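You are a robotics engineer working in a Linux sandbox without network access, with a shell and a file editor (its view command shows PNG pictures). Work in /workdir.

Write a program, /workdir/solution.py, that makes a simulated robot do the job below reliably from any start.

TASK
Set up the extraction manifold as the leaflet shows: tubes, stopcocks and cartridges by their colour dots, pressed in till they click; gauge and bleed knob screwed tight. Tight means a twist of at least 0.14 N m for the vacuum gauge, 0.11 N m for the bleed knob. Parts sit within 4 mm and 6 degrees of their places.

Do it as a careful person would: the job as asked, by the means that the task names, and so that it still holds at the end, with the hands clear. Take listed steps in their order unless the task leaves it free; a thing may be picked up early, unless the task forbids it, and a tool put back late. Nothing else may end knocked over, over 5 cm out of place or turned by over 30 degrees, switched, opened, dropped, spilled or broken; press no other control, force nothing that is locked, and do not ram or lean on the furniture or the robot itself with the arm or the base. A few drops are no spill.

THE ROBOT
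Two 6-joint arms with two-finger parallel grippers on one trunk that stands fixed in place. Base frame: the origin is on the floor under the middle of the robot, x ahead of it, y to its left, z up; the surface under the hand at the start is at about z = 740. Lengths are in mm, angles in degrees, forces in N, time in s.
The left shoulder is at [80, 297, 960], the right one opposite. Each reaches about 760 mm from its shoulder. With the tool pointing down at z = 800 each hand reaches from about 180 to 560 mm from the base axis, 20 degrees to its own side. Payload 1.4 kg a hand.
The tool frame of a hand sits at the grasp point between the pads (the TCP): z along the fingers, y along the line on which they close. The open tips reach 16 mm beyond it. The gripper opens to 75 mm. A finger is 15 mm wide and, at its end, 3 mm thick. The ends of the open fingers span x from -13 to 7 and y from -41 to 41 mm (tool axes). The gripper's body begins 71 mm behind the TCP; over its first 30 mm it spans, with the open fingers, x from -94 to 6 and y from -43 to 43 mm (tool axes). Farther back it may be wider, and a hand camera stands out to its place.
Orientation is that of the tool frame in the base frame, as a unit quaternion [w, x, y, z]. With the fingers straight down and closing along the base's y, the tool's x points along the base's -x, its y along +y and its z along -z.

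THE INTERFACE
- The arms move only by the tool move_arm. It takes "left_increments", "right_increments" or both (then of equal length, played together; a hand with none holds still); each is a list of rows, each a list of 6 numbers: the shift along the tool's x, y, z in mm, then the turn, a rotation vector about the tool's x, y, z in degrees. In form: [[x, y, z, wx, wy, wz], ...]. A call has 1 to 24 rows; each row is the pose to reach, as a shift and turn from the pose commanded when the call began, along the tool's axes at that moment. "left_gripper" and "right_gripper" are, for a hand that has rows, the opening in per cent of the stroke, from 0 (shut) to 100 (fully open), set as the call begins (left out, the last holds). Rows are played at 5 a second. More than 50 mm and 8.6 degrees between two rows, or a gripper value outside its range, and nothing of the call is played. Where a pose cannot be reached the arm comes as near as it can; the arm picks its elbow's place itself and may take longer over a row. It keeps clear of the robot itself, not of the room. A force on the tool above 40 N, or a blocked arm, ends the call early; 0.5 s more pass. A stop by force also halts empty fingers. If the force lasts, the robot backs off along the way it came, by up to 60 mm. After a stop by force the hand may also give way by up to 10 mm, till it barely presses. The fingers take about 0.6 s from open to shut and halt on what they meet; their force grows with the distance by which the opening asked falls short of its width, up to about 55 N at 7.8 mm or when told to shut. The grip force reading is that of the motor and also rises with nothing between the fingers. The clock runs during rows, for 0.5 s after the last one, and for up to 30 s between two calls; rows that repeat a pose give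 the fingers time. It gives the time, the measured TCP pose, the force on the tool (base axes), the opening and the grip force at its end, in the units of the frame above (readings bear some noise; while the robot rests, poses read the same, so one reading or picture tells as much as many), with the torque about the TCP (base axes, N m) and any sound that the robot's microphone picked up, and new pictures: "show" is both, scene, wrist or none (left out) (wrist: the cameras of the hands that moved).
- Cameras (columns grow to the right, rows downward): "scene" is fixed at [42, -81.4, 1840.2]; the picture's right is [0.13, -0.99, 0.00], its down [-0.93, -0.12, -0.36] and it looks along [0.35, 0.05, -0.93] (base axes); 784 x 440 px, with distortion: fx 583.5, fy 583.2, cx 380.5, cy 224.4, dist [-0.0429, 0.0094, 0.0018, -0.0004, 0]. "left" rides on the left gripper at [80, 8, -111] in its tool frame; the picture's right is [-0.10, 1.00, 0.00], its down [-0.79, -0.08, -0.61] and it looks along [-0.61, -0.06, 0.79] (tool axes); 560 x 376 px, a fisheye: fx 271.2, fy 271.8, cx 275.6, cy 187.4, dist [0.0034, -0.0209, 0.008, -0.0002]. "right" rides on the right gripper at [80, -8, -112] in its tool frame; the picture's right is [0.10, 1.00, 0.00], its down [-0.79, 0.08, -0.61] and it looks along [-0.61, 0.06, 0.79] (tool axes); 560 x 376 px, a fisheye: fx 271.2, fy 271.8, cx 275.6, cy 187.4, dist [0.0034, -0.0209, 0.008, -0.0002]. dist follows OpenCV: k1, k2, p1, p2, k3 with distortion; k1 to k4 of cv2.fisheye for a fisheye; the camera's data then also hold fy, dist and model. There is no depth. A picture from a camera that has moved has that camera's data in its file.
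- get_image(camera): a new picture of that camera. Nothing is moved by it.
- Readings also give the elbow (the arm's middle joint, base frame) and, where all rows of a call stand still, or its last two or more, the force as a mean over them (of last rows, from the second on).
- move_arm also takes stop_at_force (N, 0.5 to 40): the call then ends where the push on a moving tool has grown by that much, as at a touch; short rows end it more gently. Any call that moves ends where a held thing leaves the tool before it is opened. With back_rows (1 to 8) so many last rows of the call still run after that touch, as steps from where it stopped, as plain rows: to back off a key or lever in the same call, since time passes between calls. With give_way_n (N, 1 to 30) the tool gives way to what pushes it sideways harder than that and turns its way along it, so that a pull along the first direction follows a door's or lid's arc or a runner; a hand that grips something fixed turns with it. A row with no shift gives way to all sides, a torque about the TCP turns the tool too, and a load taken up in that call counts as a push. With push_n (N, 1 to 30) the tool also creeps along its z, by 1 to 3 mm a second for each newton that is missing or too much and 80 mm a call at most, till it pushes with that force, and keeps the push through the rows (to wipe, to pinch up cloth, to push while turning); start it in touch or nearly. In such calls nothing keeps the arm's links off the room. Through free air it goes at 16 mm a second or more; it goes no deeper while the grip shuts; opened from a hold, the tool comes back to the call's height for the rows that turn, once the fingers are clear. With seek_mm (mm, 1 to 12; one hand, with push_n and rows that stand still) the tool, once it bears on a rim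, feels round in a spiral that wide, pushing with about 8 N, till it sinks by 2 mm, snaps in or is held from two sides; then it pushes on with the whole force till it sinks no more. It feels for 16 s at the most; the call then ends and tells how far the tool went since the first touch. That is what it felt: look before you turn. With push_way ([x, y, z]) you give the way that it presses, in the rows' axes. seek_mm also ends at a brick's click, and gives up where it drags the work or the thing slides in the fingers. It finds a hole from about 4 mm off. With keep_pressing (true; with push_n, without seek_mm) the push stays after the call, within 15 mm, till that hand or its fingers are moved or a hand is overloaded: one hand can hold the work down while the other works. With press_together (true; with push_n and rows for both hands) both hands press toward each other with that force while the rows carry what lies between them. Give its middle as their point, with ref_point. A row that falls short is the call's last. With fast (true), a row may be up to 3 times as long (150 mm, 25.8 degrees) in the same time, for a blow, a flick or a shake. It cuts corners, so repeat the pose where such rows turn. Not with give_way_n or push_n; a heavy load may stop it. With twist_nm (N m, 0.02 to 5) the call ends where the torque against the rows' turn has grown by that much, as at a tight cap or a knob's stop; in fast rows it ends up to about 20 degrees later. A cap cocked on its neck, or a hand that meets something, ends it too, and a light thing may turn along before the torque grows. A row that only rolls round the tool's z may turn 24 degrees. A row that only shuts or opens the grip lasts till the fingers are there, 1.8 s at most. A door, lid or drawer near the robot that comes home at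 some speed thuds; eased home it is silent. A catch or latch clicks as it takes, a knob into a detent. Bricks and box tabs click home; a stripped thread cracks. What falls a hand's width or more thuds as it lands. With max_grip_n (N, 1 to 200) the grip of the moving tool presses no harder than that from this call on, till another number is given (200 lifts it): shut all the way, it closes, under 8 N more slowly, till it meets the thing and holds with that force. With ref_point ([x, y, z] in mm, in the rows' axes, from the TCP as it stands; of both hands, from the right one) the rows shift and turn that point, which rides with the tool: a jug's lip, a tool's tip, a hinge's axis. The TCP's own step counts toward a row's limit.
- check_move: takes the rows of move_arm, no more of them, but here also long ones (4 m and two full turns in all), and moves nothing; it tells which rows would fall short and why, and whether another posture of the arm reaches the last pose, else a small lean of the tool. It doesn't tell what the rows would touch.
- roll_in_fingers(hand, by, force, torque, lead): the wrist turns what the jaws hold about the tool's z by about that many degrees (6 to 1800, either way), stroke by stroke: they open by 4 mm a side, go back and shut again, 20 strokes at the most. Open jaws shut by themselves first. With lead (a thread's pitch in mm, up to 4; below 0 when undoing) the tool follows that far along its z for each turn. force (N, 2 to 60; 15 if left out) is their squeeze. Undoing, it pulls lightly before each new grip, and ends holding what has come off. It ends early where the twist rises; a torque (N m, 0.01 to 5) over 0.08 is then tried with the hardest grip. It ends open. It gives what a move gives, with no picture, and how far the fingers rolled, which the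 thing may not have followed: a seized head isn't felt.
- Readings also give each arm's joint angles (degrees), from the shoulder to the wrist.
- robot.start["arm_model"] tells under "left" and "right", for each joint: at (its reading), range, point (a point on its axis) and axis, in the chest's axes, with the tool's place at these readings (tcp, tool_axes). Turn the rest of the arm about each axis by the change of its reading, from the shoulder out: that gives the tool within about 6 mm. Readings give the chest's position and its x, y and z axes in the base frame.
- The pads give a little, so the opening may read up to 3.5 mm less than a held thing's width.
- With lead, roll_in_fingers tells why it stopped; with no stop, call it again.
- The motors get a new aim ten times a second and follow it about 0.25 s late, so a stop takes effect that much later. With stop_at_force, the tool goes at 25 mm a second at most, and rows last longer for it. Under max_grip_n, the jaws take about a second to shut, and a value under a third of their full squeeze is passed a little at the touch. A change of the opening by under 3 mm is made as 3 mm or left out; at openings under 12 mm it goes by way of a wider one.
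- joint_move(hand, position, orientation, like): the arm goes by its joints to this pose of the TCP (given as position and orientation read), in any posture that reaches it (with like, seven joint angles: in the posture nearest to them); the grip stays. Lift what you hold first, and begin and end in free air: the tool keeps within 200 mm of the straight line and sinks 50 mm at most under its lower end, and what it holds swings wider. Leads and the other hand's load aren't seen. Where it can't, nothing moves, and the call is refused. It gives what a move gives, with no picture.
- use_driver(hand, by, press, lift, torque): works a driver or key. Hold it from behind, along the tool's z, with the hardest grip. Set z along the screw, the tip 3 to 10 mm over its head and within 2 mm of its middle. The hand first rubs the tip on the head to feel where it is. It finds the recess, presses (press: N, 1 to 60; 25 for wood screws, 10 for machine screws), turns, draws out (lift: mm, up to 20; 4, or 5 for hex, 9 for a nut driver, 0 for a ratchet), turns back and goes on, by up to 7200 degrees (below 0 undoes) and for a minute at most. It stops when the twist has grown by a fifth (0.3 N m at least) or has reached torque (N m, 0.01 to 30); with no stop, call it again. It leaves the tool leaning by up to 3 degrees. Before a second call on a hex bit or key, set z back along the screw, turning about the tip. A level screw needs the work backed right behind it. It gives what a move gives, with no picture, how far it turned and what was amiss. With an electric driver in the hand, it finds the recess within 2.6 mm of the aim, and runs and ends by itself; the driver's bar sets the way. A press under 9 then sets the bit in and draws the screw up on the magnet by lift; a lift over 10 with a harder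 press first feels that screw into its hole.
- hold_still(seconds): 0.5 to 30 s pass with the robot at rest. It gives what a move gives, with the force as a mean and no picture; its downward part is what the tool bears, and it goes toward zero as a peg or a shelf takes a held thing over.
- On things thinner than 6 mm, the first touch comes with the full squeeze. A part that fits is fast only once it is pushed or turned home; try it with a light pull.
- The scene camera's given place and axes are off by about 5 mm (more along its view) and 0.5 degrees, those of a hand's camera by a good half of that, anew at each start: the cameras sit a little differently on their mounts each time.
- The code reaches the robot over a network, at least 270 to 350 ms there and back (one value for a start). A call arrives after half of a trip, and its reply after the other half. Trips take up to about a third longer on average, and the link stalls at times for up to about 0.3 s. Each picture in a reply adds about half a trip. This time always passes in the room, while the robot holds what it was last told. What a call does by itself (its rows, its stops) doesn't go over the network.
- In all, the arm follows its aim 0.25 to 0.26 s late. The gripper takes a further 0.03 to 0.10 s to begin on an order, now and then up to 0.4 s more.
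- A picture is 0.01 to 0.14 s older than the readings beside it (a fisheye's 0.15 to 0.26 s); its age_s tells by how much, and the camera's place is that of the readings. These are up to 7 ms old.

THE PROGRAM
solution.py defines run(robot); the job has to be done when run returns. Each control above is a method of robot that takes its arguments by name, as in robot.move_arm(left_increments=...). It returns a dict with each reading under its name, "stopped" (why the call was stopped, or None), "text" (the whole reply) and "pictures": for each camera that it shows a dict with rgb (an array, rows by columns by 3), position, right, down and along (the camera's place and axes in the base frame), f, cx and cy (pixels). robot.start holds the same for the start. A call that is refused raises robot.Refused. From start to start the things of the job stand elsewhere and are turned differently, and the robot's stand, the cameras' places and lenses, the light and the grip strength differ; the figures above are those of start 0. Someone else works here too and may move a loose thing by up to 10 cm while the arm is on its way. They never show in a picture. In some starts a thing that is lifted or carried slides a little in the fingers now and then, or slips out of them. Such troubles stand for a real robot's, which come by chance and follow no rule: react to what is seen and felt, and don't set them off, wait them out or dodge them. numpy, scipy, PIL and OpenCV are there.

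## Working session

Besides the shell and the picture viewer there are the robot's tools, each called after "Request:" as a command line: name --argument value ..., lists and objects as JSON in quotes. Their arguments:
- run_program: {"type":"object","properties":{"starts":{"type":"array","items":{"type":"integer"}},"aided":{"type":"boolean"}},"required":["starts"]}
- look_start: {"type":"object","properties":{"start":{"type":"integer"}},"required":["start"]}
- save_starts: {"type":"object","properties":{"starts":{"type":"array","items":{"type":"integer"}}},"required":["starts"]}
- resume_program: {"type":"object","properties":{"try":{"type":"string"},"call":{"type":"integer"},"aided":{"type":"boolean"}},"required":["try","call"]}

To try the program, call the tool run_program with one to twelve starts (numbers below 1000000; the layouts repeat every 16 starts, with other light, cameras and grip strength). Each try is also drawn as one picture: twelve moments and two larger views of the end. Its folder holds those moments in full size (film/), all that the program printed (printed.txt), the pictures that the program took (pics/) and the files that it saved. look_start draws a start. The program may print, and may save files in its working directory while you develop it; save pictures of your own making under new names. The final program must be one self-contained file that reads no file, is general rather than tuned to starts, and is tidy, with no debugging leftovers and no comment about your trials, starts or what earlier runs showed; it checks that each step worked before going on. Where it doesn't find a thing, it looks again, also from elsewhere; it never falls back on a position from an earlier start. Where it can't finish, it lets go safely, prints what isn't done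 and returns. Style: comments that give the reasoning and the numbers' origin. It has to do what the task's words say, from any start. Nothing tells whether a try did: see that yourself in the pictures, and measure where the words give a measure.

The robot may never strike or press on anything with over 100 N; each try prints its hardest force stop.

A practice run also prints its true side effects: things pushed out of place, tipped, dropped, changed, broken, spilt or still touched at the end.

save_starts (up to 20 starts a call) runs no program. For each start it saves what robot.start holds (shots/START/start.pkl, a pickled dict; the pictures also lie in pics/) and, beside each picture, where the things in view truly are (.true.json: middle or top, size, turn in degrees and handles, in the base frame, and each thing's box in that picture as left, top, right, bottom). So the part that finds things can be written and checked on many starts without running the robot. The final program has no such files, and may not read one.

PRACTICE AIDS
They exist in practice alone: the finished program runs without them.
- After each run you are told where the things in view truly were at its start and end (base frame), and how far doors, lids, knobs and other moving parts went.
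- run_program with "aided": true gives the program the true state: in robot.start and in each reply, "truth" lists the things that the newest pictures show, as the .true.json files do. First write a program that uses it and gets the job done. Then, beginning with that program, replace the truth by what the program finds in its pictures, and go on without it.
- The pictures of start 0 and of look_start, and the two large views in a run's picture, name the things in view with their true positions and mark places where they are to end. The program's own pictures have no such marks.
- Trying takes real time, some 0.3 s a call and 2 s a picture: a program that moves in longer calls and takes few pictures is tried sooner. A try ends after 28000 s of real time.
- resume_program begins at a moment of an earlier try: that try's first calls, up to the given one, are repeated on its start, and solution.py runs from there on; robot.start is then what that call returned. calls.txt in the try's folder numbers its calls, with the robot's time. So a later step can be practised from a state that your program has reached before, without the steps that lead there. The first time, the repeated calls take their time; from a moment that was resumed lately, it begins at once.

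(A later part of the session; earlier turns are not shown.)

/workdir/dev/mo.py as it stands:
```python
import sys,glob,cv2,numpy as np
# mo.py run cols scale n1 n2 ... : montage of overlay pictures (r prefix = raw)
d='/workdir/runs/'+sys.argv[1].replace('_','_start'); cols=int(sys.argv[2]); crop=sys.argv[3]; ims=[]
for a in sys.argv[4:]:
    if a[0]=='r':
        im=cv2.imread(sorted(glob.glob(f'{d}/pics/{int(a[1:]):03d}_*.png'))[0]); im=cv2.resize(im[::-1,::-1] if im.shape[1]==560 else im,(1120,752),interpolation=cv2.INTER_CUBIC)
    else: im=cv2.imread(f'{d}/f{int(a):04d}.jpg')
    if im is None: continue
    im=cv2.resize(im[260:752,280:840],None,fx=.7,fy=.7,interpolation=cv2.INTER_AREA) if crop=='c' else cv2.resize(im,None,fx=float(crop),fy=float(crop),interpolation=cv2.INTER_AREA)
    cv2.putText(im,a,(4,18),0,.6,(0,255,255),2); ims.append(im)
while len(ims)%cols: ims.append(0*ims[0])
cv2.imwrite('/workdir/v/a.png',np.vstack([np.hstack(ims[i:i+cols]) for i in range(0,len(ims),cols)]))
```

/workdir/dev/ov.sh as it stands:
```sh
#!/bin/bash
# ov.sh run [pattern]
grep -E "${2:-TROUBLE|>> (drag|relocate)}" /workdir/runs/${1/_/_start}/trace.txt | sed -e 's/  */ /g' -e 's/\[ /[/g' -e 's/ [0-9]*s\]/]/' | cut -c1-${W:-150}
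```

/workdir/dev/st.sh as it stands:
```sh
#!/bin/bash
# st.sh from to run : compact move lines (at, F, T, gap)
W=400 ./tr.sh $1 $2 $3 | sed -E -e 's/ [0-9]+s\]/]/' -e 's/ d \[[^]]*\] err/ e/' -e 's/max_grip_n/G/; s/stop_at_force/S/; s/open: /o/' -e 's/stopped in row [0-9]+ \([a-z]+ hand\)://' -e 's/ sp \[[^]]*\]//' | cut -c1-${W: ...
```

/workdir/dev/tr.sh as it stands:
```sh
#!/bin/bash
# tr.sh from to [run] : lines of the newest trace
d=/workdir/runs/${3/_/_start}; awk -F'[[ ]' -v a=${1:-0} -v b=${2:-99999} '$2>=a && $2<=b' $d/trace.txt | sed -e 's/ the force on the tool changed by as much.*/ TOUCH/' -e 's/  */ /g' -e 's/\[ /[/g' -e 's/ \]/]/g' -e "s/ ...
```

```bash
cd /workdir/dev; W=170 ./ov.sh 040_155 'TROUBLE|>> |found' | awk -F'[][]' '$2+0>=770' | head -70; python mo.py 040_155 3 0.5 772 777 784 789 801 815
```

```text
[770] TROUBLE the yellow cartridge slipped out
[770] >> relocate yellow cartridge
[770] >> inspect yellow cartridge [629.4 280.9] missed 0
[772] found yellow cartridge in 772 30 0.85 [641. 311.6 739.2] [-0.8 0.3 0.5] 157.0
[772] >> seize yellow cartridge@bench[642.6 311.6 737.9] left lean-25 tilt0 h45
[780] >> put yellow cartridge@tray[-21. 0. 4.]
[873] TROUBLE the yellow cartridge does not go in
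[875] >> put yellow cartridge@tray[-105. 0. 4.]
[882] >> relocate tray
[882] >> inspect tray [516.6 261.1] missed 0
[939] >> inspect tray [526. 271.7] missed 0
[948] >> inspect tray [478.1 338.4] missed 0
[956] >> inspect tray [574.1 203.4] missed 0
[964] >> inspect tray [590.6 42.6] missed 0
[978] >> inspect tray [505.9 -151. ] missed 0
[995] >> inspect tray [149.6 -80.4] missed 0
[1011] >> inspect tray [348. 623.8] missed 0
[1021] >> inspect tray [186.6 159.4] missed 0
[1035] TROUBLE the tray is not to be seen
[1035] >> put yellow cartridge@tray[-63. 48. 4.]
[1038] >> relocate tray
[1038] >> inspect tray [528.3 273.5] missed 0
[1094] >> inspect tray [526.7 269.6] missed 0
[1103] >> inspect tray [863.9 -153.1] missed 0
[1103] TROUBLE no hand can look there
[1103] TROUBLE no hand can look there
[1103] TROUBLE no hand can look there
[1103] TROUBLE no hand can look there
[1103] >> inspect tray [249.1 -589.7] missed 0
[1104] TROUBLE the yellow cartridge slipped out
[1111] >> inspect tray [159.7 593.4] missed 0
[1120] >> inspect tray [195.1 -141.5] missed 0
[1130] >> inspect tray [627.9 59. ] missed 0
[1137] TROUBLE no hand can look there
[1137] >> inspect tray [166.6 107.7] missed 0
[1151] >> inspect tray [189.7 141.5] missed 0
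[1165] TROUBLE the tray is not to be seen
[1165] >> relocate yellow cartridge
[1165] >> inspect yellow cartridge [369.6 532.2] missed 0
[1168] found yellow cartridge in 1168 50 0.95 [359.2 506.9 747.3] [-0.9 -0.5 0. ] -149.8
[1168] >> seize yellow cartridge@bench[359.3 506.8 747.2] left lean-70 tilt0 h45
[1176] >> put yellow cartridge@lid[-54. 0. 62.]
[1195] >> release off [-0.7 0.5 0.7] tilt 2.7
[1197] >> seize red cartridge@tray[-63. -0. 4.] left lean40 tilt0 h45
[1207] >> put red cartridge@lid[-90. 0. 62.]
[1225] >> release off [-1.2 0.2 -0.1] tilt 0.3[ WARN:0@0.026] global loadsave.cpp:275 findDecoder imread_('/workdir/runs/040_start155/f0815.jpg'): can't open/read file: check file path/integrity
```

View /workdir/v/a.png

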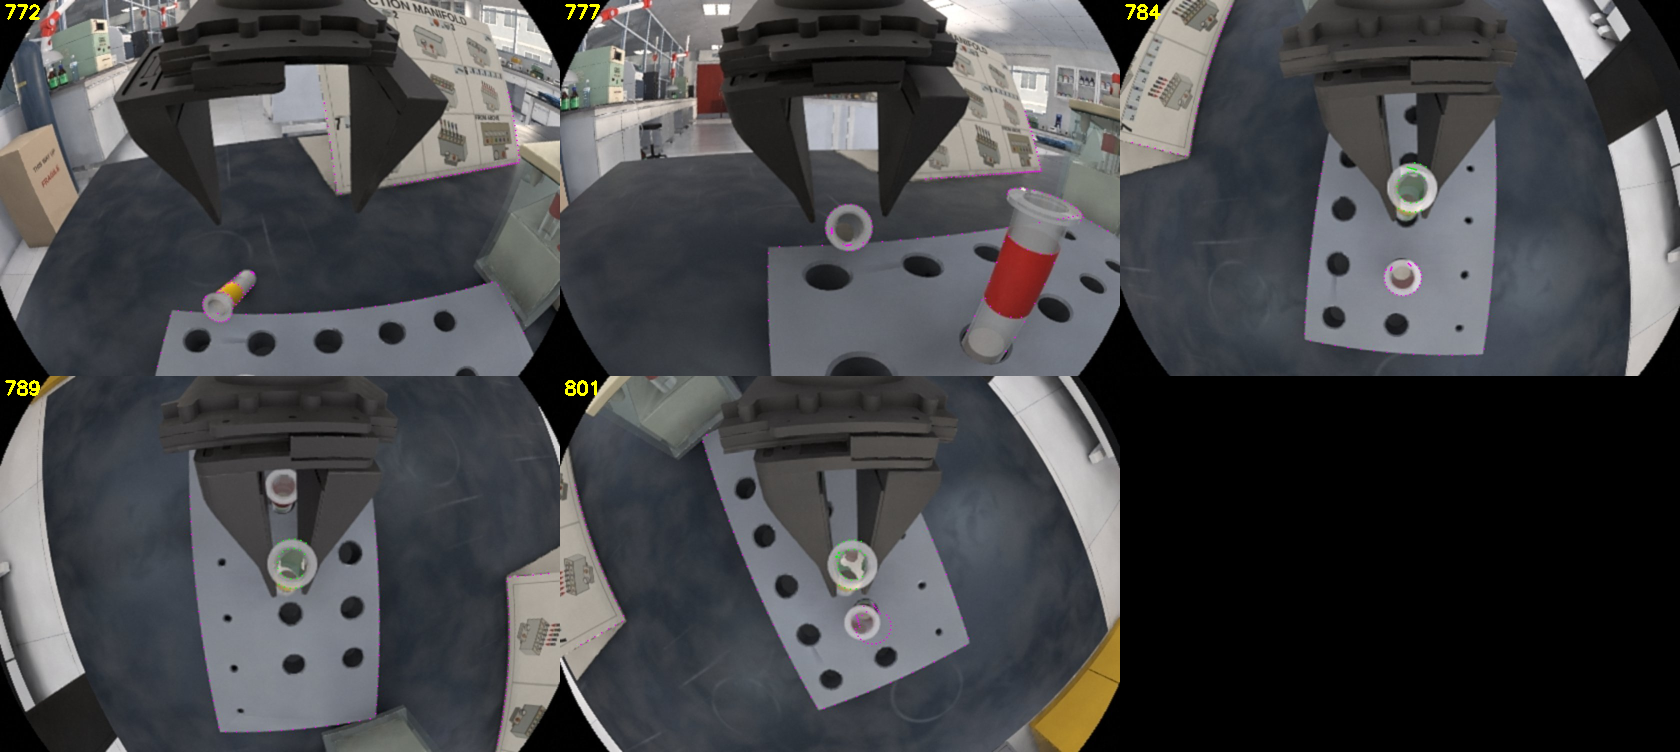

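```bash
cd /workdir/dev; W=200 ./st.sh 875 900 040_155; python mo.py 040_155 3 0.5 879 882 885 887 889 891 2>/dev/null
```

```text
[875] l 1 e [-0.8 0.4 -1.6] 0.1 at [522.7 293. 832.8] F [1. 0. -1.9] T [0 -1 -5] gap 13.7 
[875] >> put yellow cartridge@tray[-105. 0. 4.]
[876] l 6 e [-0. 0.8 -0.8] 0.2 at [466.2 237.3 847.] F [1.1 -1. -0.6] T [-3 -2 -1] gap 13.7 
[877] l 23 e [0.9 -0.1 -0.5] 0.6 at [444.5 260.7 847.] F [-0.2 0.4 -0.9] T [1 -2 1] gap 13.7 
[878] l 1 e [1.1 -0.1 -0.2] 0.7 at [444.8 260.6 847.5] F [-0.2 0.1 -0.6] T [-2 -2 0] gap 13.7 
[879] l 23 e [-1. 0.2 0.2] 0.5 at [472.3 416.4 847.6] F [0.8 0.2 0.6] T [-1 0 6] gap 13.7 
[880] l 2 e [-1.4 0.5 -0.3] 0.4 at [472.2 420.4 847.5] F [-0.1 -0.5 -0.4] T [1 5 -3] gap 13.7 
[881] l 6 e [0.1 0.6 1.2] 0.5 at [530.2 363.9 838.] F [-3. -1.1 0.2] T [2 3 -1] gap 13.7 
[882] look l d [0. 0. 0. -0. 0. 0.] HELD [-0.8 0.2 -0.1 0.2 1.5 0.] 29 0.85
[882] >> relocate tray
[882] >> inspect tray [516.6 261.1] missed 0
[883] l 6 e [0.7 -0.9 0.3] 0.4 at [451.6 363.1 853.6] F [1.4 0.7 0.1] T [-3 -1 -2] gap 13.7 
[884] l 23 e [-0.2 0.1 -0.6] 0.4 at [480.4 267.3 909.3] F [-2. -0.7 -0.7] T [0 3 1] gap 13.7 
[885] l 3 e [-0.4 0.2 -1.1] 0.7 at [482.2 264.3 912.9] F [0.2 0.3 0.] T [-1 1 -2] gap 13.7 
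[886] look l d [0.3 0.8 -0.4 0.1 0. -0.] lid:371/74 rack:84/64 leaflet:24/69 HELD [-0.6 -0.6 3. 0.3 1.6 -0.] 36 0.78
[886] scan tray 886 75/77@527,274^1.0 58/68@527,274^1.0 20/64@478,340^1.0
[887] l 8 e [-0.3 -0. -0.5] 0.2 at [462.7 277.7 846.6] F [2.3 -0.4 -0.6] T [0 1 -4] gap 13.7 
[888] look l d [0.2 0.7 -0.4 0. -0. -0.1] lid:223/69 tank:28/90 leaflet:22/59 HELD [0.5 -0.5 0.1 -0.6 -2.3 -0.1] 31 0.66
[888] scan tray 888 74/76@527,273^1.0 53/65@527,274^1.0 9/44@575,209^1.0
[889] l 10 e [1.2 -0.1 1.4] 0.6 at [499.5 291.8 865.4] F [-0.8 -0.3 -0.6] T [2 -3 3] gap 13.7 
[890] look l d [0. 0.3 -0. -0. -0.1 -0.] rack:88/65 lid:212/77 stand:77/99 HELD [0.3 0.4 -1.7 0. 1.3 -0.] 32 0.97
[890] scan tray 890 49/68@526,272^1.0 44/65@527,274^1.0 42/63@527,273^1.0
[891] l 15 e [0.4 -1. 0.6] 0.2 at [497.2 256.3 864.3] F [0.7 -0.4 -0.2] T [-2 0 -2] gap 13.7 
[892] look l d [1. -0.5 0.5 0. 0.1 0.1] leaflet:37/86 HELD [-0. 0.1 -0.1 -0.2 0.3 0.] 20 0.95
[892] scan tray 892 47/66@527,272^1.0 40/62@527,273^1.0 7/42@524,266^1.0
[893] l 6 e [-0.8 -1.5 -0.5] 0.3 at [439.1 310.4 878.1] F [0.5 -0.5 0.5] T [3 3 2] gap 13.7 
[894] l 12 e [0.1 1. -0.3] 0.5 at [332.7 501.8 878.3] F [1.8 1.3 -0.2] T [1 -1 1] gap 13.7 
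[895] l 7 e [1.1 1.8 -0.8] 0.2 at [277.1 559.2 975.8] F [-0.5 0.4 0.] T [-1 0 1] gap 13.7 
[896] r 8 e [1.6 -0.3 1.2] 0.3 at [169.8 -480.3 991.3] F [0.3 -0.8 0.5] T [1 -1 -3] gap 75.0 {o75.0}
[898] r 13 e [-1.8 0.5 0.3] 0.3 at [265.6 -332.3 990.3] F [-0.3 -0.1 0.9] T [-1 1 -2] gap 75.0 {o75.0}
[900] r 13 e [-0.7 0.4 1.2] 0.1 at [217.8 -161.8 991.2] F [-0.6 -1.2 -0.7] T [2 -2 2] gap 75.0 {o75.0}
```

```bash
cd /workdir; sed -n 1,330p src/f_plan.py
```

```text
# ---------------------------------------------------------------- planning grips

# Round parts: the width between the pads, the width to open for, and places to hold them: the
# height in the part, how far beyond the TCP it lies (the tips end at 16), and a cost.
ROUND_GRIPS = {'tube': (16, 16, ((90, 7, 0), (93, 9, 1), (70, 5, 2), (88, 11, 3), (50, 11, 4), (75, 13, 6))),
               'cartridge': (15.6, 21, ((45, 6, 0), (36, 8, 1), (70, 4, 4), (45, 11, 3), (58, 11, 4), (25, 11, 4),
                                        (45, 13, 6), (68, 13, 7))),
               'stopcock': (12, 12, ((29, 7, 0), (31, 11, 3), (32, 13, 6), (35, 13, 8), (31, 14.5, 8), (31, 16, 11))),
               'plug': (11.4, 11.4, ((20, 9, 0), (21, 12, 3), (17, 14, 6), (17, 16, 9))),
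               'gauge': (42, 42, ((30, 4, 0), (30, 9, 1), (37, 4, 2), (34, 11, 3))),
               'knob': (26, 26, ((22, 8, 0), (25, 9, 1), (22, 11, 2), (18, 11, 3)))}
# The fingers open by twice the hand's usual miss on each side, at the least.
SLACK = 3.0
# Costs rank plans by their risk: an easy carry has about 7, and a stop on the way adds this much.
STOPOVER = 12.0


@functools.cache
def grips(kind):
    """All grips on a kind of thing, each with the tool's pose in the thing's frame.

    Grips that end in the same hold share their key: those that differ by a spin of a round thing,
    and those that are tilted against the lid's bar, which squares itself to the pads.
    """
    if kind == 'rack':
        rows = [(azimuth, lean, 0, 0, 97, 4, width, width + 8, 8 * (width > 6) + abs(lean - 15) / 30)
                for azimuth, width in ((90, 6), (270, 6), (0, 30), (180, 30)) for lean in range(-60, 76, 5)]
    elif kind == 'lid':
        rows = [(azimuth, lean, tilt, x, 32 + tip_drop(lean, 9) + 0.28 * abs(tilt), 9, 24, 34 - abs(tilt) / 2.5,
                 (x / 12) ** 2 + abs(lean) / 15 + abs(tilt))
                for azimuth in (0, 180) for lean in range(-20, 56, 5) for x in (0, -12, 12, -24, 24) for tilt in (0, -7, 7, -14, 14)]
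    else:
        width, span, places = ROUND_GRIPS[kind]
        # A stopcock has ten flats, and may turn in the fingers unless two of them meet the pads.
        rows = [(azimuth, lean, tilt, 0, height, beyond, width, span + abs(tilt) / 3,
                 cost + min(abs(lean - 20) / 15, 4) + abs(tilt) / 4)
                for lean in range(-180, 180, 5) for height, beyond, cost in places
                for tilt in (range(-30, 31, 10) if kind in VALVE_HOLES and abs(lean) < 75
                             else (0, -13, 13) if kind in ('tube', 'cartridge') and beyond > 12 else [0])
                for azimuth in range(0, 360, 36 if kind == 'stopcock' else 10)]
    azimuth, lean, tilt, x, height, beyond, width, span, cost = np.array(rows, float).T
    axes = turn(2, azimuth) @ turn(0, tilt) @ turn(1, 180 - lean)
    frames = pose(np.column_stack([x, 0 * x, height]), axes) @ pose(np.outer(-beyond, EZ))
    # Its lever is in the way of many grips on a stopcock.
    if kind == 'stopcock':
        own, hand = Solids(Thing(kind).solids(pose())), hand_balls(HANDS[0], round(span[0] + 2 * SLACK))[0]
        cost[[(own.distance(apply(T, hand[:, :3]), 6) - hand[:, 3]).min() < 0.8 for T in frames]] = np.inf
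    key = np.arange(len(rows)) // (36 if kind in SPINNING else 5 if kind == 'lid' else 1)
    return SimpleNamespace(frame=frames, lean=lean, tilt=tilt, height=height, firm=beyond <= 12, width=width, span=span, cost=cost, key=key)


def tip_drop(lean, beyond):
    """How far the tips' lowest corner is under a point on the tool's axis."""
    return 7.5 * abs(np.sin(np.radians(lean))) + (16 - beyond) * np.cos(np.radians(lean))


def clearance(hand, joints, gap, solids, load=None, within=25.0):
    """How far the arm, and the balls of its load in the tool's frame, are from the solids."""
    frames = links(hand, joints)
    parts = [(frames[6], part) for part in (*hand_balls(hand, round(gap)), load) if part is not None]
    for T, part in parts + [(frames[k], part) for k, part in ARM_BALLS.items()]:
        gaps = solids.distance(apply(T, part[:, :3]), max(within, 0) + part[:, 3].max() + 1)
        within = min(within, (gaps - part[:, 3]).min())
    return within


def rough_clearance(hand, poses, gaps, solids):
    """The same for many tool poses at once, from the hand's corners alone."""
    corners = [(7.5, 2.7, 16), (-7, 2.7, 16), (7.5, 13, -24), (-39, 13, -24), (-23, 6.5, -4), (-58, 26, -47), (7.5, 26, -47)]
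    fixed = [(x, y, z, 3) for x in (-94, -44, 6) for y in (-43, 0, 43) for z in (-62, -92) if x == -94 or y and z == -62]
    fixed = np.array(fixed + [(-OFFSET, 0, -180, 38), (84, -8 * SIDE[hand], -117, 26)])
    fingers = corners + np.outer(gaps / 2, EY)[:, None]
    points = np.concatenate([fingers, fingers * (1, -1, 1), np.tile(fixed[:, :3], (len(poses), 1, 1))], 1)
    points = points @ poses[:, :3, :3].transpose(0, 2, 1) + poses[:, None, :3, 3]
    radii = np.r_[np.zeros(2 * len(corners)), fixed[:, 3]]
    return np.min([(solids.distance(points[:, some].reshape(-1, 3), 8 + radii[some].max()).reshape(len(poses), -1)
                    - radii[some]).min(1) for some in (radii < 5, radii > 5)], 0).clip(max=8)


def strain(joints):
    """A cost for postures near the joints' ends; the last 8 degrees may be needed to make up for the arm's error."""
    twisted, left = np.abs(joints[..., 5]) + np.abs(joints[..., 4] - 90), leeway(joints)
    return (4 * np.maximum(0, 1 - left / 20) ** 2 + np.maximum(0, 8 - left)).sum(-1) + twisted / 60


def tightness(room):
    return 20 / (np.maximum(room, -1.9) + 2)


class Site:
    """A pose in which a thing is taken or put, and the grips that a hand can use there.

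    The pose is given in the frame of the seat, if there is one; the thing sits `depth` deep in it.
    With `slide` it is let go so much higher, and goes the rest of the way down its hole by itself.
    """

    def __init__(self, world, thing, seat, local, depth=0.0, slide=0):
        self.thing, self.seat, self.slide = thing, seat, slide
        self.local, self.depth = raised(local, slide), depth - slide
        self.at, self.lift = self.place(), max(depth + 15, 30)
        self.others, self.own = world.obstacles([thing]), Solids(thing.solids(self.at))
        self.table, self.bad_luck, self.guesses, self.checked = grips(thing.kind), world.bad_luck, {}, {}
        self.usable = self.table.firm | (seat is not world.lid)
        # A valve part is turned by so much before it is let go of, so the hand needs room for that.
        self.twist = 20 * (seat is world.tank and thing.kind in VALVE_HOLES)
        if thing is world.lid and self.at[2, 2] > 0.997:
            self.usable = self.table.tilt == 0

    def place(self):
        return self.local if self.seat is None else self.seat.pose @ self.local

    def hover(self, frame):
        """The height over a grip from which the tips are well above the thing."""
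        return max(self.lift, self.own.high[:, 2].max() + 14 - apply(self.at @ frame, (0, 0, 16))[2])

    def awkward(self, poses):
        return 8 * np.abs(poses[..., 2, 1]) + self.bad_luck(poses)

    def guess(self, hand):
        """A hopeful cost of each grip, from the joints and the hand's corners."""
        if hand not in self.guesses:
            _, slope, rise = (self.at[2, :3] @ self.table.frame[:, :3, :3]).T
            some = np.flatnonzero((rise < -0.25) & (np.abs(slope) < 0.52) & self.usable)
            poses = self.at @ self.table.frame[some]
            low, high = posture(hand, poses), posture(hand, raised(poses, self.lift))
            able = np.minimum(leeway(low), leeway(high)).min(1) > 3
            some, costs = some[able], np.full(len(slope), np.inf)
            if len(some):
                room = rough_clearance(hand, poses[able], self.table.span[some] + 2 * SLACK, self.others)
                costs[some] = (np.where(room > 0.8, tightness(room), np.inf) + strain(low[able]) + strain(high[able]) / 2
                               + self.awkward(poses[able]) + self.table.cost[some] / 2)
            costs = costs.reshape(self.table.key[-1] + 1, -1)
            self.guesses[hand] = np.maximum(costs, np.roll(costs, self.twist // 10, 1))
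        return self.guesses[hand]

    def cost(self, hand, frame, gap, least=0.8):
        """The cost of the open hand's way straight down to a grip; endless if it has less room than asked."""
        heights = [height for height in (0, 8, 18, 30, 50, 75, 100) if height < self.hover(frame) - 4]
        way = posture(hand, pose(np.outer(heights + [self.hover(frame)], EZ)) @ self.at @ frame)
        room = 8.0 if leeway(way).min() > 1.5 + least else -np.inf
        for joints in way:
            if room < least or clearance(hand, joints, gap, self.own, within=2) < least:
                return np.inf
            room = clearance(hand, joints, gap, self.others, within=room)
        cost = tightness(room) + strain(way[0]) + strain(way[-1]) / 2 + self.awkward(self.at @ frame)
        if self.seat is None:
            eye = apply(links(hand, way[-1])[6], camera_place(hand))
            cost += 3 * screened((self.own.low.min(0) + self.own.high.max(0))[None] / 2, eye, self.others, -2, 25)[0]
        elif self.seat.kind == 'lid':
            # A hand that leans far has the lid beyond its picture's border, and its wrist is too soft to press with 30 N.
            T = self.at @ frame
            shown = (apply(inverse(T) @ self.seat.pose, self.seat.edges[::8, POINT])[:, 0] < camera_place(hand)[0] - 20).mean()
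            softness = max(np.divide(apart(T, straining(hand, T, -30 * EZ, inverse(frame)[:3, 3])), OVERREACH))
            cost += 10 * max(0, 0.25 - shown) + 12 * max(0, softness - 1)
        return cost if room >= least else np.inf

    def best(self, hand, key):
        """The cost and number of the best grip with this key."""
        if (hand, key) not in self.checked:
            guesses, best = self.guess(hand)[key], (np.inf, 0)
            for k in np.argsort(guesses)[:8]:
                if guesses[k] < best[0] - 0.5:
                    number = key * len(guesses) + k
                    cost = self.cost(hand, self.table.frame[number], self.table.span[number] + 2 * SLACK)
                    best = min(best, (cost + self.table.cost[number] / 2, number))
            self.checked[hand, key] = best
        return self.checked[hand, key]

    def opening(self, hand, frame, span):
        """As wide as the fingers can open here without coming much nearer to anything."""
        narrow = self.cost(hand, frame, span + 2 * SLACK, -1.5)
        wider = [span + 2 * slack for slack in (8, 6, 4.5)]
        return next((gap for gap in wider if self.cost(hand, frame, gap, -1.5) < narrow + 0.7), span + 2 * SLACK)

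    def spin_for(self, hand, hold, span):
        """The cost and the spin of the best way to put the thing here as it now lies in the hand."""
        spins = spun(2, np.arange(0, 360 if self.thing.kind in SPINNING else 1, 5.0))
        poses = self.at @ spins @ inverse(hold)
        joints, gap, best = posture(hand, poses), span + 2 * SLACK, (np.inf, 0)
        guesses = (tightness(rough_clearance(hand, poses, np.full(len(poses), gap), self.others)) + 1.5 * strain(joints)
                   + self.awkward(poses) + np.where(leeway(joints).min(1) > 0, 0, np.inf))
        guesses = np.maximum(guesses, np.roll(guesses, self.twist // 5))
        for k in np.argsort(guesses):
            if guesses[k] < best[0] - 0.3:
                best = min(best, (max(self.cost(hand, spins[j] @ inverse(hold), gap, -1.5) for j in {k, k - self.twist // 5}), k))
        return best[0], spins[best[1]]


def transfer(start, end):
    """The best way to carry a thing from one site to another in one grip: cost, hand, grip's number."""
    guesses = np.array([start.guess(hand).min(1) + end.guess(hand).min(1) for hand in HANDS])
    best = np.inf, HANDS[0], 0
    for count, cell in enumerate(np.argsort(guesses, axis=None)[:120]):
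        # The longer the search has gone on, the more a grip must promise to be worth a check.
        if guesses.flat[cell] >= best[0] - count / 8:
            break
        hand, key = HANDS[cell // guesses.shape[1]], cell % guesses.shape[1]
        cost, number = start.best(hand, key)
        if cost < best[0]:
            best = min(best, (cost + end.best(hand, key)[0], hand, number))
    return best


def rough_grip(site):
    """Any pinch at all of a small thing that no proper grip reaches: hand, tool's pose in the thing, opening."""
    solids, ranked = site.thing.solids(site.at), []
    azimuth, lean, tilt, aside, beyond = np.array(list(itertools.product(
        range(0, 360, 10), range(-45, 76, 8), range(-40, 41, 10), (0, -4, 4), (5, 9, 13))), float).T
    axes, middle = turn(2, azimuth) @ turn(0, tilt) @ turn(1, 180 - lean), solids[0][0][:3, 3]
    reach = axes[:, :, 1] @ (skin(solids)[:, :3] - middle).T
    gaps = np.minimum(np.ptp(reach, axis=1) + 2 * SLACK, STROKE)
    poses = pose(middle) @ pose(axes=axes) @ pose(np.column_stack([aside, (reach.min(1) + reach.max(1)) / 2, -beyond]))
    # Closing pads turn a thing square to themselves, unless they meet it nearly end on.
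    costs = 12 * (axes[:, :, 1] @ site.at[:3, 2]) ** 2 + np.abs(aside) + beyond ** 2 / 20 + site.awkward(poses)
    for hand in HANDS:
        joints = posture(hand, poses)
        some = np.flatnonzero(np.minimum(leeway(joints), leeway(posture(hand, raised(poses, site.lift)))).min(1) > 2)
        room = rough_clearance(hand, poses[some], gaps[some], site.others) if len(some) else np.zeros(0)
        ranked += [(cost, hand, k) for cost, k, free in zip(costs[some] + tightness(room) + strain(joints[some]), some, room) if free > 0]
    for _, hand, k in sorted(ranked)[:1500]:
        if np.isfinite(site.cost(hand, inverse(site.at) @ poses[k], gaps[k], 0)):
            return hand, inverse(site.at) @ poses[k], gaps[k]
    raise Impasse(f'no hand gets at the {site.thing.name}')


def best_stroke(site):
    """The grip from which a hand turns a valve part farthest: hand, tool's pose in the part, angle."""
    table, ranked = site.table, []
    usable = (table.lean % 10 == 0) & (np.abs(table.lean - 15) < 50) & (table.tilt == 0)
    for hand, key in itertools.product(HANDS, np.unique(table.key[usable & np.isin(table.height, (25, 30))])):
        costs, frames = site.guess(hand)[key].copy(), table.frame[table.key == key]
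        gap = table.span[table.key == key][0] + 2 * SLACK
        for k in np.flatnonzero(np.isfinite(costs)):
            if clearance(hand, posture(hand, site.at @ frames[k]), gap, site.others, within=5) < 3.5:
                costs[k] = np.inf
        for k in np.flatnonzero(np.isfinite(costs)):
            worst = np.maximum.accumulate(costs[k - np.arange(15)])
            # Gripping and letting go take as long as turning by 60 degrees and back.
            merits = 100 * np.arange(15) / (np.arange(15) + 6) - 1.5 * worst - 20 * frames[k][2, 0] ** 2
            ranked.append((merits.max(), hand, frames[k], gap, 10 * merits.argmax()))
    for _, hand, frame_, gap, angle in sorted(ranked, key=lambda entry: -entry[0]):
        if angle >= 20 and np.isfinite([site.cost(hand, spun(2, -a) @ frame_, gap) for a in (0, angle)]).all():
            return hand, frame_, angle
    raise Trouble(f'no hand can turn the {site.thing.name}')


# ---------------------------------------------------------------- planning ways

# All joints but the first, with the hand drawn in and high over everything on the bench.
TUCKED = (5, 100, 55, 90, 0)


def cheapest_chain(costs, true_cost, rounds):
    """The cheapest chain from node 0 to node 1. The costs are hopes: only promising legs are checked."""
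    checked = set()
    for _ in range(rounds):
        before = dijkstra(costs, indices=1, return_predecessors=True)[1]
        if before[0] < 0:
            break
        chain = [0]
        while chain[-1] != 1:
            chain.append(before[chain[-1]])
        fresh = [leg for leg in zip(chain, chain[1:]) if leg not in checked]
        if not fresh:
            return chain
        for leg in fresh:
            checked.add(leg)
            costs[leg] = costs[leg[::-1]] = true_cost(*leg)
            if np.isinf(costs[leg]):
                break
    return None


def bench_room(world, thing):
    """A function that tells how far points of the bench are from other things and from its edges."""
    cells = np.stack(np.meshgrid(np.arange(*AREA[0], 4.0), np.arange(*AREA[1], 4.0), BENCH, indexing='ij'), -1)[:, :, 0]
    solids = Solids([s for t in world.placed([thing]) for s in t.solids()])
    room = np.min([solids.distance(cells.reshape(-1, 3) + height * EZ, 70) for height in (5, 25)], 0)
    # The bench is known to reach a little beyond where things stood on it.
    inside = np.minimum(cells[..., :2] - world.borders[0], world.borders[1] - cells[..., :2]).min(-1)
    room = np.minimum(room.reshape(cells.shape[:2]), np.minimum(inside + 40, cells[..., 0] - BENCH_EDGE))

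    def lookup(points):
        index = np.clip(np.rint((points[..., :2] - cells[0, 0, :2]) / 4).astype(int), 0, np.array(room.shape) - 1)
        return room[index[..., 0], index[..., 1]]

    return lookup


def footprint(thing, at):
    points = skin(thing.solids(at))[:, :2]
    return points[np.unique(np.rint(points / 12), axis=0, return_index=True)[1]]


def free_holes(world, thing):
    """Sites in the tray's holes in which nothing else stands.

    The rack's holes count only for a tube that fell: one that is pulled out tends to lift the rack.
    """
    rows = {'tube': ('tube', 'cartridge'), 'cartridge': ('tube', 'cartridge'), 'stopcock': ('stopcock',), 'plug': ('stopcock',)}
    holes = [(world.tray, (x, *TRAY_ROWS[row][:2]), TRAY_TOP) for row in rows.get(thing.kind, ())
             for x in TRAY_X[:5 + (row == 'stopcock')]]
    holes += [(world.rack, (x, 0, 4), RACK_TOP) for x in PORTS.values() if thing.kind == 'tube' and thing.astray]
    taken = np.array([t.pose[:3, 3] for t in world.placed([thing])])
    return [Site(world, thing, seat, spun(2, angle, place), rim - place[2]) for seat, place, rim in holes
            if np.linalg.norm(taken - apply(seat.pose, place), axis=1).min() > 10
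            for angle in ([0] if thing.kind in SPINNING else range(0, 360, 30))]


def free_spots(world, thing):
    """Sites on the open bench: handy for the one arm, for the other, for both, and near the thing."""
    room, sites = bench_room(world, thing), []
    spots = np.stack(np.meshgrid(np.arange(220, 600, 15.0), np.arange(-600, 600, 15.0), BENCH), -1).reshape(-1, 3)
    awkward = [np.abs(np.linalg.norm((spots - shoulder(hand))[:, :2], axis=1) - 360) for hand in HANDS]
    wishes = awkward + [2 * np.maximum(*awkward), np.minimum(*awkward) + np.linalg.norm(spots - thing.pose[:3, 3], axis=1)]
    for rest in RESTS.get(thing.kind, [pose()])[:2]:
        for angle in [0] if thing.kind in SPINNING and rest[2, 2] > 0.9 else range(0, 360, 30):
            free = room(spots[:, None, :2] + footprint(thing, spun(2, angle) @ rest)).min(1)
            for k in {np.argmin(wish + np.abs(spots[:, 1]) / 10 + 3000 / np.maximum(free, 0.1)) for wish in wishes}:
                if free[k] > 12:
                    sites.append(Site(world, thing, None, spun(2, angle, spots[k]) @ rest))
    return sites


def route(world, start, goals):
    """The first leg of the best chain of carries to one of the goals: hand, grip's number, site."""
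    legs = {}
```

```bash
cd /workdir; cat src/e_world.py; sed -n 330,473p src/f_plan.py; grep -n "def hand_balls" -A32 src/d_arm.py
```

```text
# ---------------------------------------------------------------- the bench

# Where things of this job can lie: within the arms' reach, short of the next bench's kit.
AREA = ((160, 900), (-740, 680))
# The bench begins just ahead of the robot's plate.
BENCH_EDGE = 195
# The bench top, and the robot's plate, mast and arm columns out to where check_move refuses a pose.
FURNITURE = [block((0, 1500), (-1500, 1500), (BENCH - 200, BENCH - 1)), block((-150, 174), (-424, 424), (790, 855)),
             block((-150, 40), (-70, 70), (855, 1600))] + [rod(71, 855, 1010, *shoulder(hand)[:2]) for hand in HANDS]


class World:
    """All things, where they are believed to be."""

    def __init__(self):
        for kind in ('tank', 'rack', 'lid', 'leaflet', 'tray', 'stand', 'gauge', 'knob', 'plug'):
            setattr(self, kind, Thing(kind))
        self.parts = {kind: [Thing(kind) for _ in COLOURS] for kind in TRAY_ROWS}
        self.things = [self.tank, self.rack, self.lid, self.leaflet, self.tray, self.stand, self.gauge,
                       self.knob, self.plug] + sum(self.parts.values(), [])
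        self.stocked = False
        self.borders, self.mishaps = None, []

    def placed(self, without=()):
        """Things with a known place; one that fell from a hand has none."""
        return [t for t in self.things if t.pose is not None and t.holder is None and t not in without
                and not (t.astray and t.pose[2, 3] > BENCH + 30)]

    def riders(self, thing):
        return [t for t in self.things if t.seat is thing]

    def put(self, thing, T):
        """Give a thing a new pose; what stands in it goes along."""
        for rider in self.riders(thing) if thing.pose is not None else ():
            rider.pose = T @ inverse(thing.pose) @ rider.pose
        thing.pose = T

    def obstacles(self, without=(), more=()):
        return Solids(FURNITURE + [s for t in self.placed(without) for s in t.solids()] + list(more))

    def fallen(self):
        """The solids of things that fell from a hand, as high as they can have landed."""
        return [s for t in self.things if t.astray for s in t.solids(raised(t.pose, min(0, BENCH + TANK_RIM - t.pose[2, 3])))]

    def ground(self, area, thing):
        """Points on which a thing may rest: the bench, and for one that fell also the large things."""
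        points = np.stack(np.meshgrid(*[np.arange(*span, 4.0) for span in area], BENCH), -1).reshape(-1, 3)
        if thing.astray:
            large = [t for t in self.placed([thing, self.leaflet]) if t.kind not in RESTS]
            points[:, 2] = Solids([s for t in large for s in t.solids(clear=False)]).top(points)
        return points

    def sunk(self, thing):
        """How far a thing reaches down into the tank."""
        points = apply(inverse(self.tank.pose), skin(thing.solids())[:, :3])
        return np.max(TANK_RIM - points[(np.abs(points[:, :2]) < (111, 38)).all(1), 2], initial=0)

    def bad_luck(self, poses):
        """A cost for tool poses like those in which something went wrong, so that a new try differs."""
        return sum(4 * (np.linalg.norm((poses - T)[..., :3, 3], axis=-1) < 50)
                   * (np.linalg.norm((poses - T)[..., :3, :3], axis=(-2, -1)) < 0.5) for T in self.mishaps)

    def mark_borders(self):
        solids = Solids([s for t in self.placed() for s in t.solids()])
        self.borders = solids.low.min(0)[:2], solids.high.max(0)[:2]

    def screens(self, without=(), more=()):
        return Solids(FURNITURE[1:] + [s for t in self.placed(without) for s in t.solids(clear=False)] + list(more))

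    def edges(self, thing, without=()):
        """A thing's own edges, with those of the parts in it where these stand in plain view."""
        if thing is self.tray and not self.riders(thing):
            filled = [moved(pose((x, y, z)), Thing(kind).edges) for kind, (y, z, _) in TRAY_ROWS.items()
                      for x in TRAY_X[:5]]
            return np.vstack([thing.edges] + [edges[edges[:, 2] > 45] for edges in filled] * (not self.stocked))
        if thing.kind in ('stopcock', 'plug'):
            return np.vstack([luer_outline(), thing.edges[thing.edges[:, TINT].max(1) > 0]])
        riders = [r for r in self.riders(thing) if r not in without and thing in (self.tray, self.lid)]
        return np.vstack([thing.edges] + [moved(inverse(thing.pose) @ r.pose, r.edges) for r in riders])

    def true_cost(a, b):
        if b != 1 and (a, b) not in legs:
            legs[a, b] = transfer(sites[a], sites[b])
        return costs[a, b] if b == 1 else legs[a, b][0] + STOPOVER

    # Node 1 stands for all goals. Stopovers are only looked at if no single carry is good enough.
    for stopovers in (False, True):
        sites = [start, start] + goals
        if stopovers:
            sites += free_holes(world, start.thing) + (free_spots(world, start.thing) if start.seat is None else [])
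        guesses = np.array([np.concatenate([site.guess(hand).min(1) for hand in HANDS]) for site in sites])
        costs = np.array([(guesses + row).min(1) for row in guesses]) + STOPOVER
        costs[1] = costs[:, 1] = [1 + site.slide / 4 if site in goals else np.inf for site in sites]
        chain = cheapest_chain(costs, true_cost, 120)
        if chain and (stopovers or legs[0, chain[1]][0] < STOPOVER + 10):
            return *legs[0, chain[1]][1:], sites[chain[1]]
    return None


def drag_grips():
    """Ways to pull the lid along the bench: the tool's pose in the lid, whether it hooks, a cost."""
    for azimuth, x, lean, tilt in itertools.product((0, 180), (0, -45, 45, -95, 95), range(-20, 51, 10), (0, -12, 12, -22, 22)):
        axes = turn(2, azimuth) @ turn(0, tilt) @ turn(1, 180 - lean)
        place = x, 0, 31.5 + tip_drop(lean, 9) + 0.28 * abs(tilt)
        yield pose(place, axes) @ pose((0, 0, -9)), False, abs(x) / 30 + abs(lean) / 15 + abs(tilt) / 2
    # Open fingers hook behind the bar with the corners on the camera's side, which reaches farthest.
    for azimuth, x, lean in itertools.product((90, -90), (0, -20, 20), range(0, 56, 5)):
        corner = x, np.sign(azimuth) * (17 + 9 * np.tan(np.radians(lean))), 33
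        yield tool_pose(corner, azimuth, lean) @ pose((-7.5, 0, -16)), True, 1 + abs(x) / 10 + (lean / 16) ** 2


def best_drag(world, site):
    """A straight pull that brings the lid nearest to easy reach: hand, tool's pose in it, hook, shift."""
    room, foot = bench_room(world, site.thing), footprint(site.thing, site.at)
    least = min(10, room(foot).min() - 3)
    grid = np.stack(np.meshgrid(*[np.arange(-30, 31)] * 2, 0, indexing='ij'), -1)[:, :, 0]
    shifts = 10 * grid @ site.at[:3, :3].T
    free = room(shifts[:, :, None, :2] + foot).min(2) > least
    radius = np.min([np.linalg.norm((site.at[:3, 3] + shifts - shoulder(hand))[..., :2], axis=2) for hand in HANDS], 0)
    # What is left to do from each place; a place that only leads on to a good one counts as good too.
    left = np.where(free, np.maximum(radius - 420, 0), np.inf)
    for size in [(1, 3), (3, 1)] * 40:
        left = np.where(free, np.minimum(left, minimum_filter(left, size) + 2), np.inf)
    rays = np.arange(1, 26)[:, None] * spokes(24)[:, None]
    cells = tuple(np.rint(rays[..., k] + 30).astype(int) for k in (0, 1))
    shifts, gains, ranked = 10 * rays @ site.at[:3, :3].T, left[30, 30] - left[cells], []
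    for hand, (frame_, hook, cost) in itertools.product(HANDS, drag_grips()):
        gap = 60 if hook else 32
        if leeway(posture(hand, site.at @ frame_)).min() > 3 and np.isfinite(site.cost(hand, frame_, gap, 0.5)):
            joints = posture(hand, pose(shifts) @ site.at @ frame_)
            able = free[cells] & (leeway(joints).min(2) > 3)
            if hook:
                able &= unit(rays) @ unit(frame_[:3, 0] * (1, 1, 0)) > 0.95
            # A pull that misses the lid's middle tends to turn it.
            lever = np.abs(np.cross(frame_[:3, 3], unit(rays))[..., 2])
            merits = np.where(np.logical_and.accumulate(able, 1), gains, -np.inf)
            for ray, k in enumerate(merits.argmax(1)):
                if merits[ray, k] > 3:
                    ranked.append((merits[ray, k] - 5 * cost - lever[ray, k] / 3, hand, frame_, hook, gap, shifts[ray, k]))
    for _, hand, frame_, hook, gap, shift in sorted(ranked, key=lambda entry: -entry[0]):
        way = posture(hand, pose(np.outer(np.linspace(0, 1, 12), shift)) @ site.at @ frame_)
        if all(clearance(hand, joints, gap, site.others, within=4) > 3 for joints in way):
            return hand, frame_, hook, shift
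    return None


def sweep(hand, start, end):
    """About how far the hand's outermost points go, and how far it turns, between two postures."""
    tools = [links(hand, start + (end - start) * share)[6] for share in np.linspace(0, 1, 5)]
    corners = np.array([apply(T, [(0, 0, 16), (100, 0, -120), (-90, 0, -70)]) for T in tools])
    return (4 * np.linalg.norm(np.diff(corners, axis=0), axis=2).max(),
            4 * max(apart(A, B)[1] for A, B in zip(tools, tools[1:])))


def harm_of_a_fall(world, thing, hold):
    """A function of tool poses: how bad it is if the thing falls there.

    Worst is high up, over the tank, or for a thing that can roll, by the bench's near edge.
    """
    large = [t for t in world.placed([world.leaflet]) if t.kind not in RESTS or t.seat]
    T, half, _ = block((-118, 118), (-45, 45), (0, TANK_RIM))
    solids = Solids(FURNITURE[:2] + [s for t in large for s in t.solids()] + [(world.tank.pose @ T, half, 0)])
    cells = np.moveaxis(np.mgrid[0:1000:8, -1000:1000:8], 0, -1)
    heights = maximum_filter(solids.top(cells) - BENCH, 7 if thing.kind in RESTS else 3)
    own = Solids(thing.solids(pose()))
    corners = apply(hold, list(itertools.product(*zip(own.low.min(0), own.high.max(0)))))

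    def harm(poses):
        points = corners @ np.swapaxes(poses[..., :3, :3], -1, -2) + poses[..., None, :3, 3]
        index = np.clip(np.rint((points[..., :2] - cells[0, 0]) / 8).astype(int), 0, np.array(heights.shape) - 1)
        brink = 5 * np.exp(np.minimum(0, BENCH_EDGE - points[..., 0].mean(-1)) / 55) * (thing.kind in RESTS)
        return 1.5 * ((points[..., 2].min(-1) - BENCH) / 100) ** 2 + heights[index[..., 0], index[..., 1]].max(-1) / 25 + brink

    return harm


def find_way(hand, start, end, gap, solids, opening=None, load=None, harm=None):
    """Postures that lead from one to the other in straight joint moves, clear of the solids.

    The shortest chain through a few postures above both ends is tried; a leg that comes too near
    to something is struck out. The margin shrinks toward the ends, to what they have themselves.
    The fingers take their new opening as the last leg begins. A load goes low over the open bench
    where it can, as a person would carry glassware.
    """
    def room(joints, gaps):
        return min(clearance(hand, joints, some, solids, load, 50) for some in gaps)

    def spare(joints, gaps):
        place = links(hand, joints)[6][:3, 3]
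        return room(joints, gaps) - min(margin, *[own - 1 + growth * np.linalg.norm(place - T[:3, 3]) for T, own in ends])

    def true_cost(a, b):
        length, share = sweep(hand, vias[a], vias[b])[0] + 1, 0.0
        while share < 1:
            gaps = [gap] if b != 1 or opening is None else [opening] + [gap] * bool(share * length < 60)
            free = spare(vias[a] + (vias[b] - vias[a]) * share, gaps)
            if free < 0:
                return np.inf
            share += max(free, 5) / length
        return costs[a, b]

    ends = [(links(hand, joints)[6], room(joints, [some])) for joints, some in ((start, gap), (end, opening or gap))]
    high, low = [np.r_[joints[0], TUCKED] for joints in (start, end)], []
    for (T, _), height, back in itertools.product(ends, (35, 70, 120, 180, 250), (0, 0.6, 1.5)):
        inward = unit((shoulder(hand) - T[:3, 3]) * (1, 1, 0))
        high.append(posture(hand, pose(height * (EZ + back * inward)) @ T))
    lowest, highest = sorted(T[2, 3] + 15 for T, _ in ends)
    for share, level, radius in itertools.product((0, 0.5, 1), (lowest, highest + 10), (80, 170)) if harm else ():
        T = links(hand, start + (end - start) * share)[6]
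        low += list(posture(hand, pose(radius * spokes(8, share) + (level - T[2, 3]) * EZ) @ T))
    random = np.random.default_rng(0)
    for nodes, margin, growth, extra in [(high + low, 22, 0.12, 0)] * bool(low) + [(high, 22, 0.12, 0), (high, 12, 0.12, 1), (high, 5, 0.02, 2)]:
        vias = np.vstack([nodes] + [nodes + random.normal(0, (6, 6, 6, 15, 15, 25), np.shape(nodes)) for _ in range(extra)])
        vias = np.vstack([start, end] + [via for via in np.clip(vias, LIMITS[:, 0] + 4, LIMITS[:, 1] - 4) if spare(via, [gap]) > 0])
        costs = np.linalg.norm((vias[:, None] - vias) * (8, 8, 7, 4, 3, 2), axis=2) + 30
        if harm:
            poses = links(hand, np.moveaxis(np.linspace(vias[:, None], vias[None], 9), -1, 0))[6]
            harms = harm(poses)
            costs += 100 + (np.linalg.norm(np.diff(poses[..., :3, 3], axis=0), axis=-1) * (harms[1:] + harms[:-1]) / 2).sum(0)
        chain = cheapest_chain(costs, true_cost, 400)
        if chain:
            return vias[chain]
    raise Trouble('there is no free way for the arm')
140:def hand_balls(hand, gap):
141-    """The hand as small and large balls; the small ones grow away from the tips, whose place is known best."""
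142-    points = np.vstack([FINGER + (0, gap / 2, 0), FINGER * (1, -1, 1) - (0, gap / 2, 0), BODY])
143-    camera = camera_place(hand)
144-    return (np.column_stack([points, np.clip((6 - points[:, 2]) * 0.04, 0, 4)]),
145-            np.vstack([balls((-OFFSET, 0, -110), (-OFFSET, 0, -180), 38), balls((-10, 0, -117), camera, 11),
146-                       balls(camera, camera, 26)]))
```

```bash
cd /workdir/dev; W=150 ./ov.sh 040_155 'scan tray' | awk -F'[][]' '$2+0>=770' | head -60; grep -n "CONVINCING" ../src/*.py | cut -c1-140
```

```text
[886] scan tray 886 75/77@527,274^1.0 58/68@527,274^1.0 20/64@478,340^1.0
[888] scan tray 888 74/76@527,273^1.0 53/65@527,274^1.0 9/44@575,209^1.0
[890] scan tray 890 49/68@526,272^1.0 44/65@527,274^1.0 42/63@527,273^1.0
[892] scan tray 892 47/66@527,272^1.0 40/62@527,273^1.0 7/42@524,266^1.0
[942] scan tray 942 66/72@527,274^1.0 57/68@527,274^1.0 22/67@461,225^1.0
[944] scan tray 944 66/72@527,273^1.0 61/69@528,271^1.0 54/66@527,274^1.0
[946] scan tray 946 47/66@528,273^1.0 39/62@527,273^1.0 16/47@530,282^1.0
[948] scan tray 948 46/66@527,273^1.0 39/62@527,273^1.0 14/46@530,282^1.0
[950] scan tray 950 66/77@527,274^1.0 57/69@527,274^1.0 16/54@591,322^1.0
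[952] scan tray 952 74/76@527,272^1.0 53/66@527,274^1.0
[954] scan tray 954 47/66@528,274^1.0 45/65@527,272^1.0 7/43@577,210^1.0
[956] scan tray 956 46/66@527,272^1.0 44/65@528,274^1.0 8/45@577,208^1.0
[958] scan tray 958 25/56@530,272^1.0 3/40@614,26^1.0
[960] scan tray 960 39/66@530,272^1.0
[962] scan tray 962 23/74@462,225^1.0 21/83@627,89^1.0
[964] scan tray 964 46/66@528,274^1.0 3/40@593,321^1.0
[966] scan tray 966 3/42@559,-111^1.0 2/40@749,-155^1.0
[976] scan tray 976 56/77@531,274^1.0 8/44@508,278^1.0 6/41@615,-65^1.0
[978] scan tray 978 76/77@528,272^1.0 19/51@656,16^1.0
[980] scan tray 980 6/52@676,-70^1.0 2/44@653,-100^1.0
[987] scan tray 987 4/45@553,-137^1.0
[993] scan tray 993 4/50@525,-165^1.0
[1003] scan tray 1003 11/58@142,-217^1.0
[1009] scan tray 1009 16/57@182,-9^1.0 5/44@184,-32^1.0
[1021] scan tray 1021 1/38@478,653^1.0
[1029] scan tray 1029 20/60@186,255^1.0
[1035] scan tray 1035 18/71@143,15^1.0 14/50@205,-37^1.0
[1041] scan tray 1041 63/71@528,274^1.0 57/67@528,274^1.0 17/47@531,300^1.0
[1043] scan tray 1043 61/70@528,274^1.0 50/65@528,275^1.0 26/56@767,95^1.0
[1045] scan tray 1045 52/70@527,273^1.0 44/65@528,275^1.0 4/43@464,140^1.0
[1047] scan tray 1047 52/70@527,273^1.0 44/65@528,275^1.0 25/53@527,280^1.0
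[1097] scan tray 1097 66/72@528,274^1.0 57/68@528,274^1.0 20/65@462,226^1.0
[1099] scan tray 1099 65/71@528,274^1.0 60/69@529,272^1.0 54/66@528,275^1.0
[1101] scan tray 1101 43/64@528,275^1.0 37/60@527,273^1.0 6/43@577,211^1.0
[1103] scan tray 1103 48/66@528,274^1.0 40/62@528,274^1.0 1/38@593,322^1.0
[1107] scan tray 1107 3/39@234,-720^1.0 1/40@201,-502^1.0
[1114] scan tray 1114 4/40@356,618^1.0
[1116] scan tray 1116 2/40@411,630^1.0
[1120] scan tray 1120 13/46@311,624^1.0
[1128] scan tray 1128 15/52@220,-266^1.0 3/44@226,-357^1.0
[1133] scan tray 1133 4/44@414,-3^1.0
[1135] scan tray 1135 6/67@848,-30^1.0 2/38@563,-9^1.0
[1137] scan tray 1137 22/51@648,-19^1.0
[1151] scan tray 1151 2/40@187,88^1.0
[1156] scan tray 1156 19/62@167,200^1.0
[1158] scan tray 1158 17/47@449,311^1.0
[1160] scan tray 1160 5/52@191,91^1.0
[1165] scan tray 1165 15/76@167,222^1.0 18/62@179,77^1.0 14/54@177,100^1.0
../src/h_scout.py:8:CONVINCING = dict(tank=110, tray=150, rack=105, lid=135, stand=68, leaflet=52,
../src/h_scout.py:33:            self.merit -= CONVINCING[thing.kind] / 3
../src/h_scout.py:76:                elif thing.kind in LANDMARKS and fit.last['share'] < 0.4 and fit.last['shown'] > 0.7 * CONVINCING[thing
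../src/h_scout.py:220:        views, starts, need = [], [], CONVINCING[thing.kind]
../src/h_scout.py:259:                if sighting.merit >= 0.8 * CONVINCING[thing.kind] and sighting.share > 0.75 and holds(sighting):
../src/h_scout.py:381:                    if sighting.merit >= CONVINCING[thing.kind] and sighting.share > 0.8:
```

```bash
cd /workdir/dev; python mo.py 040_155 3 0.5 882 886 888 890 892 2>/dev/null
```

```text
(no output)
```

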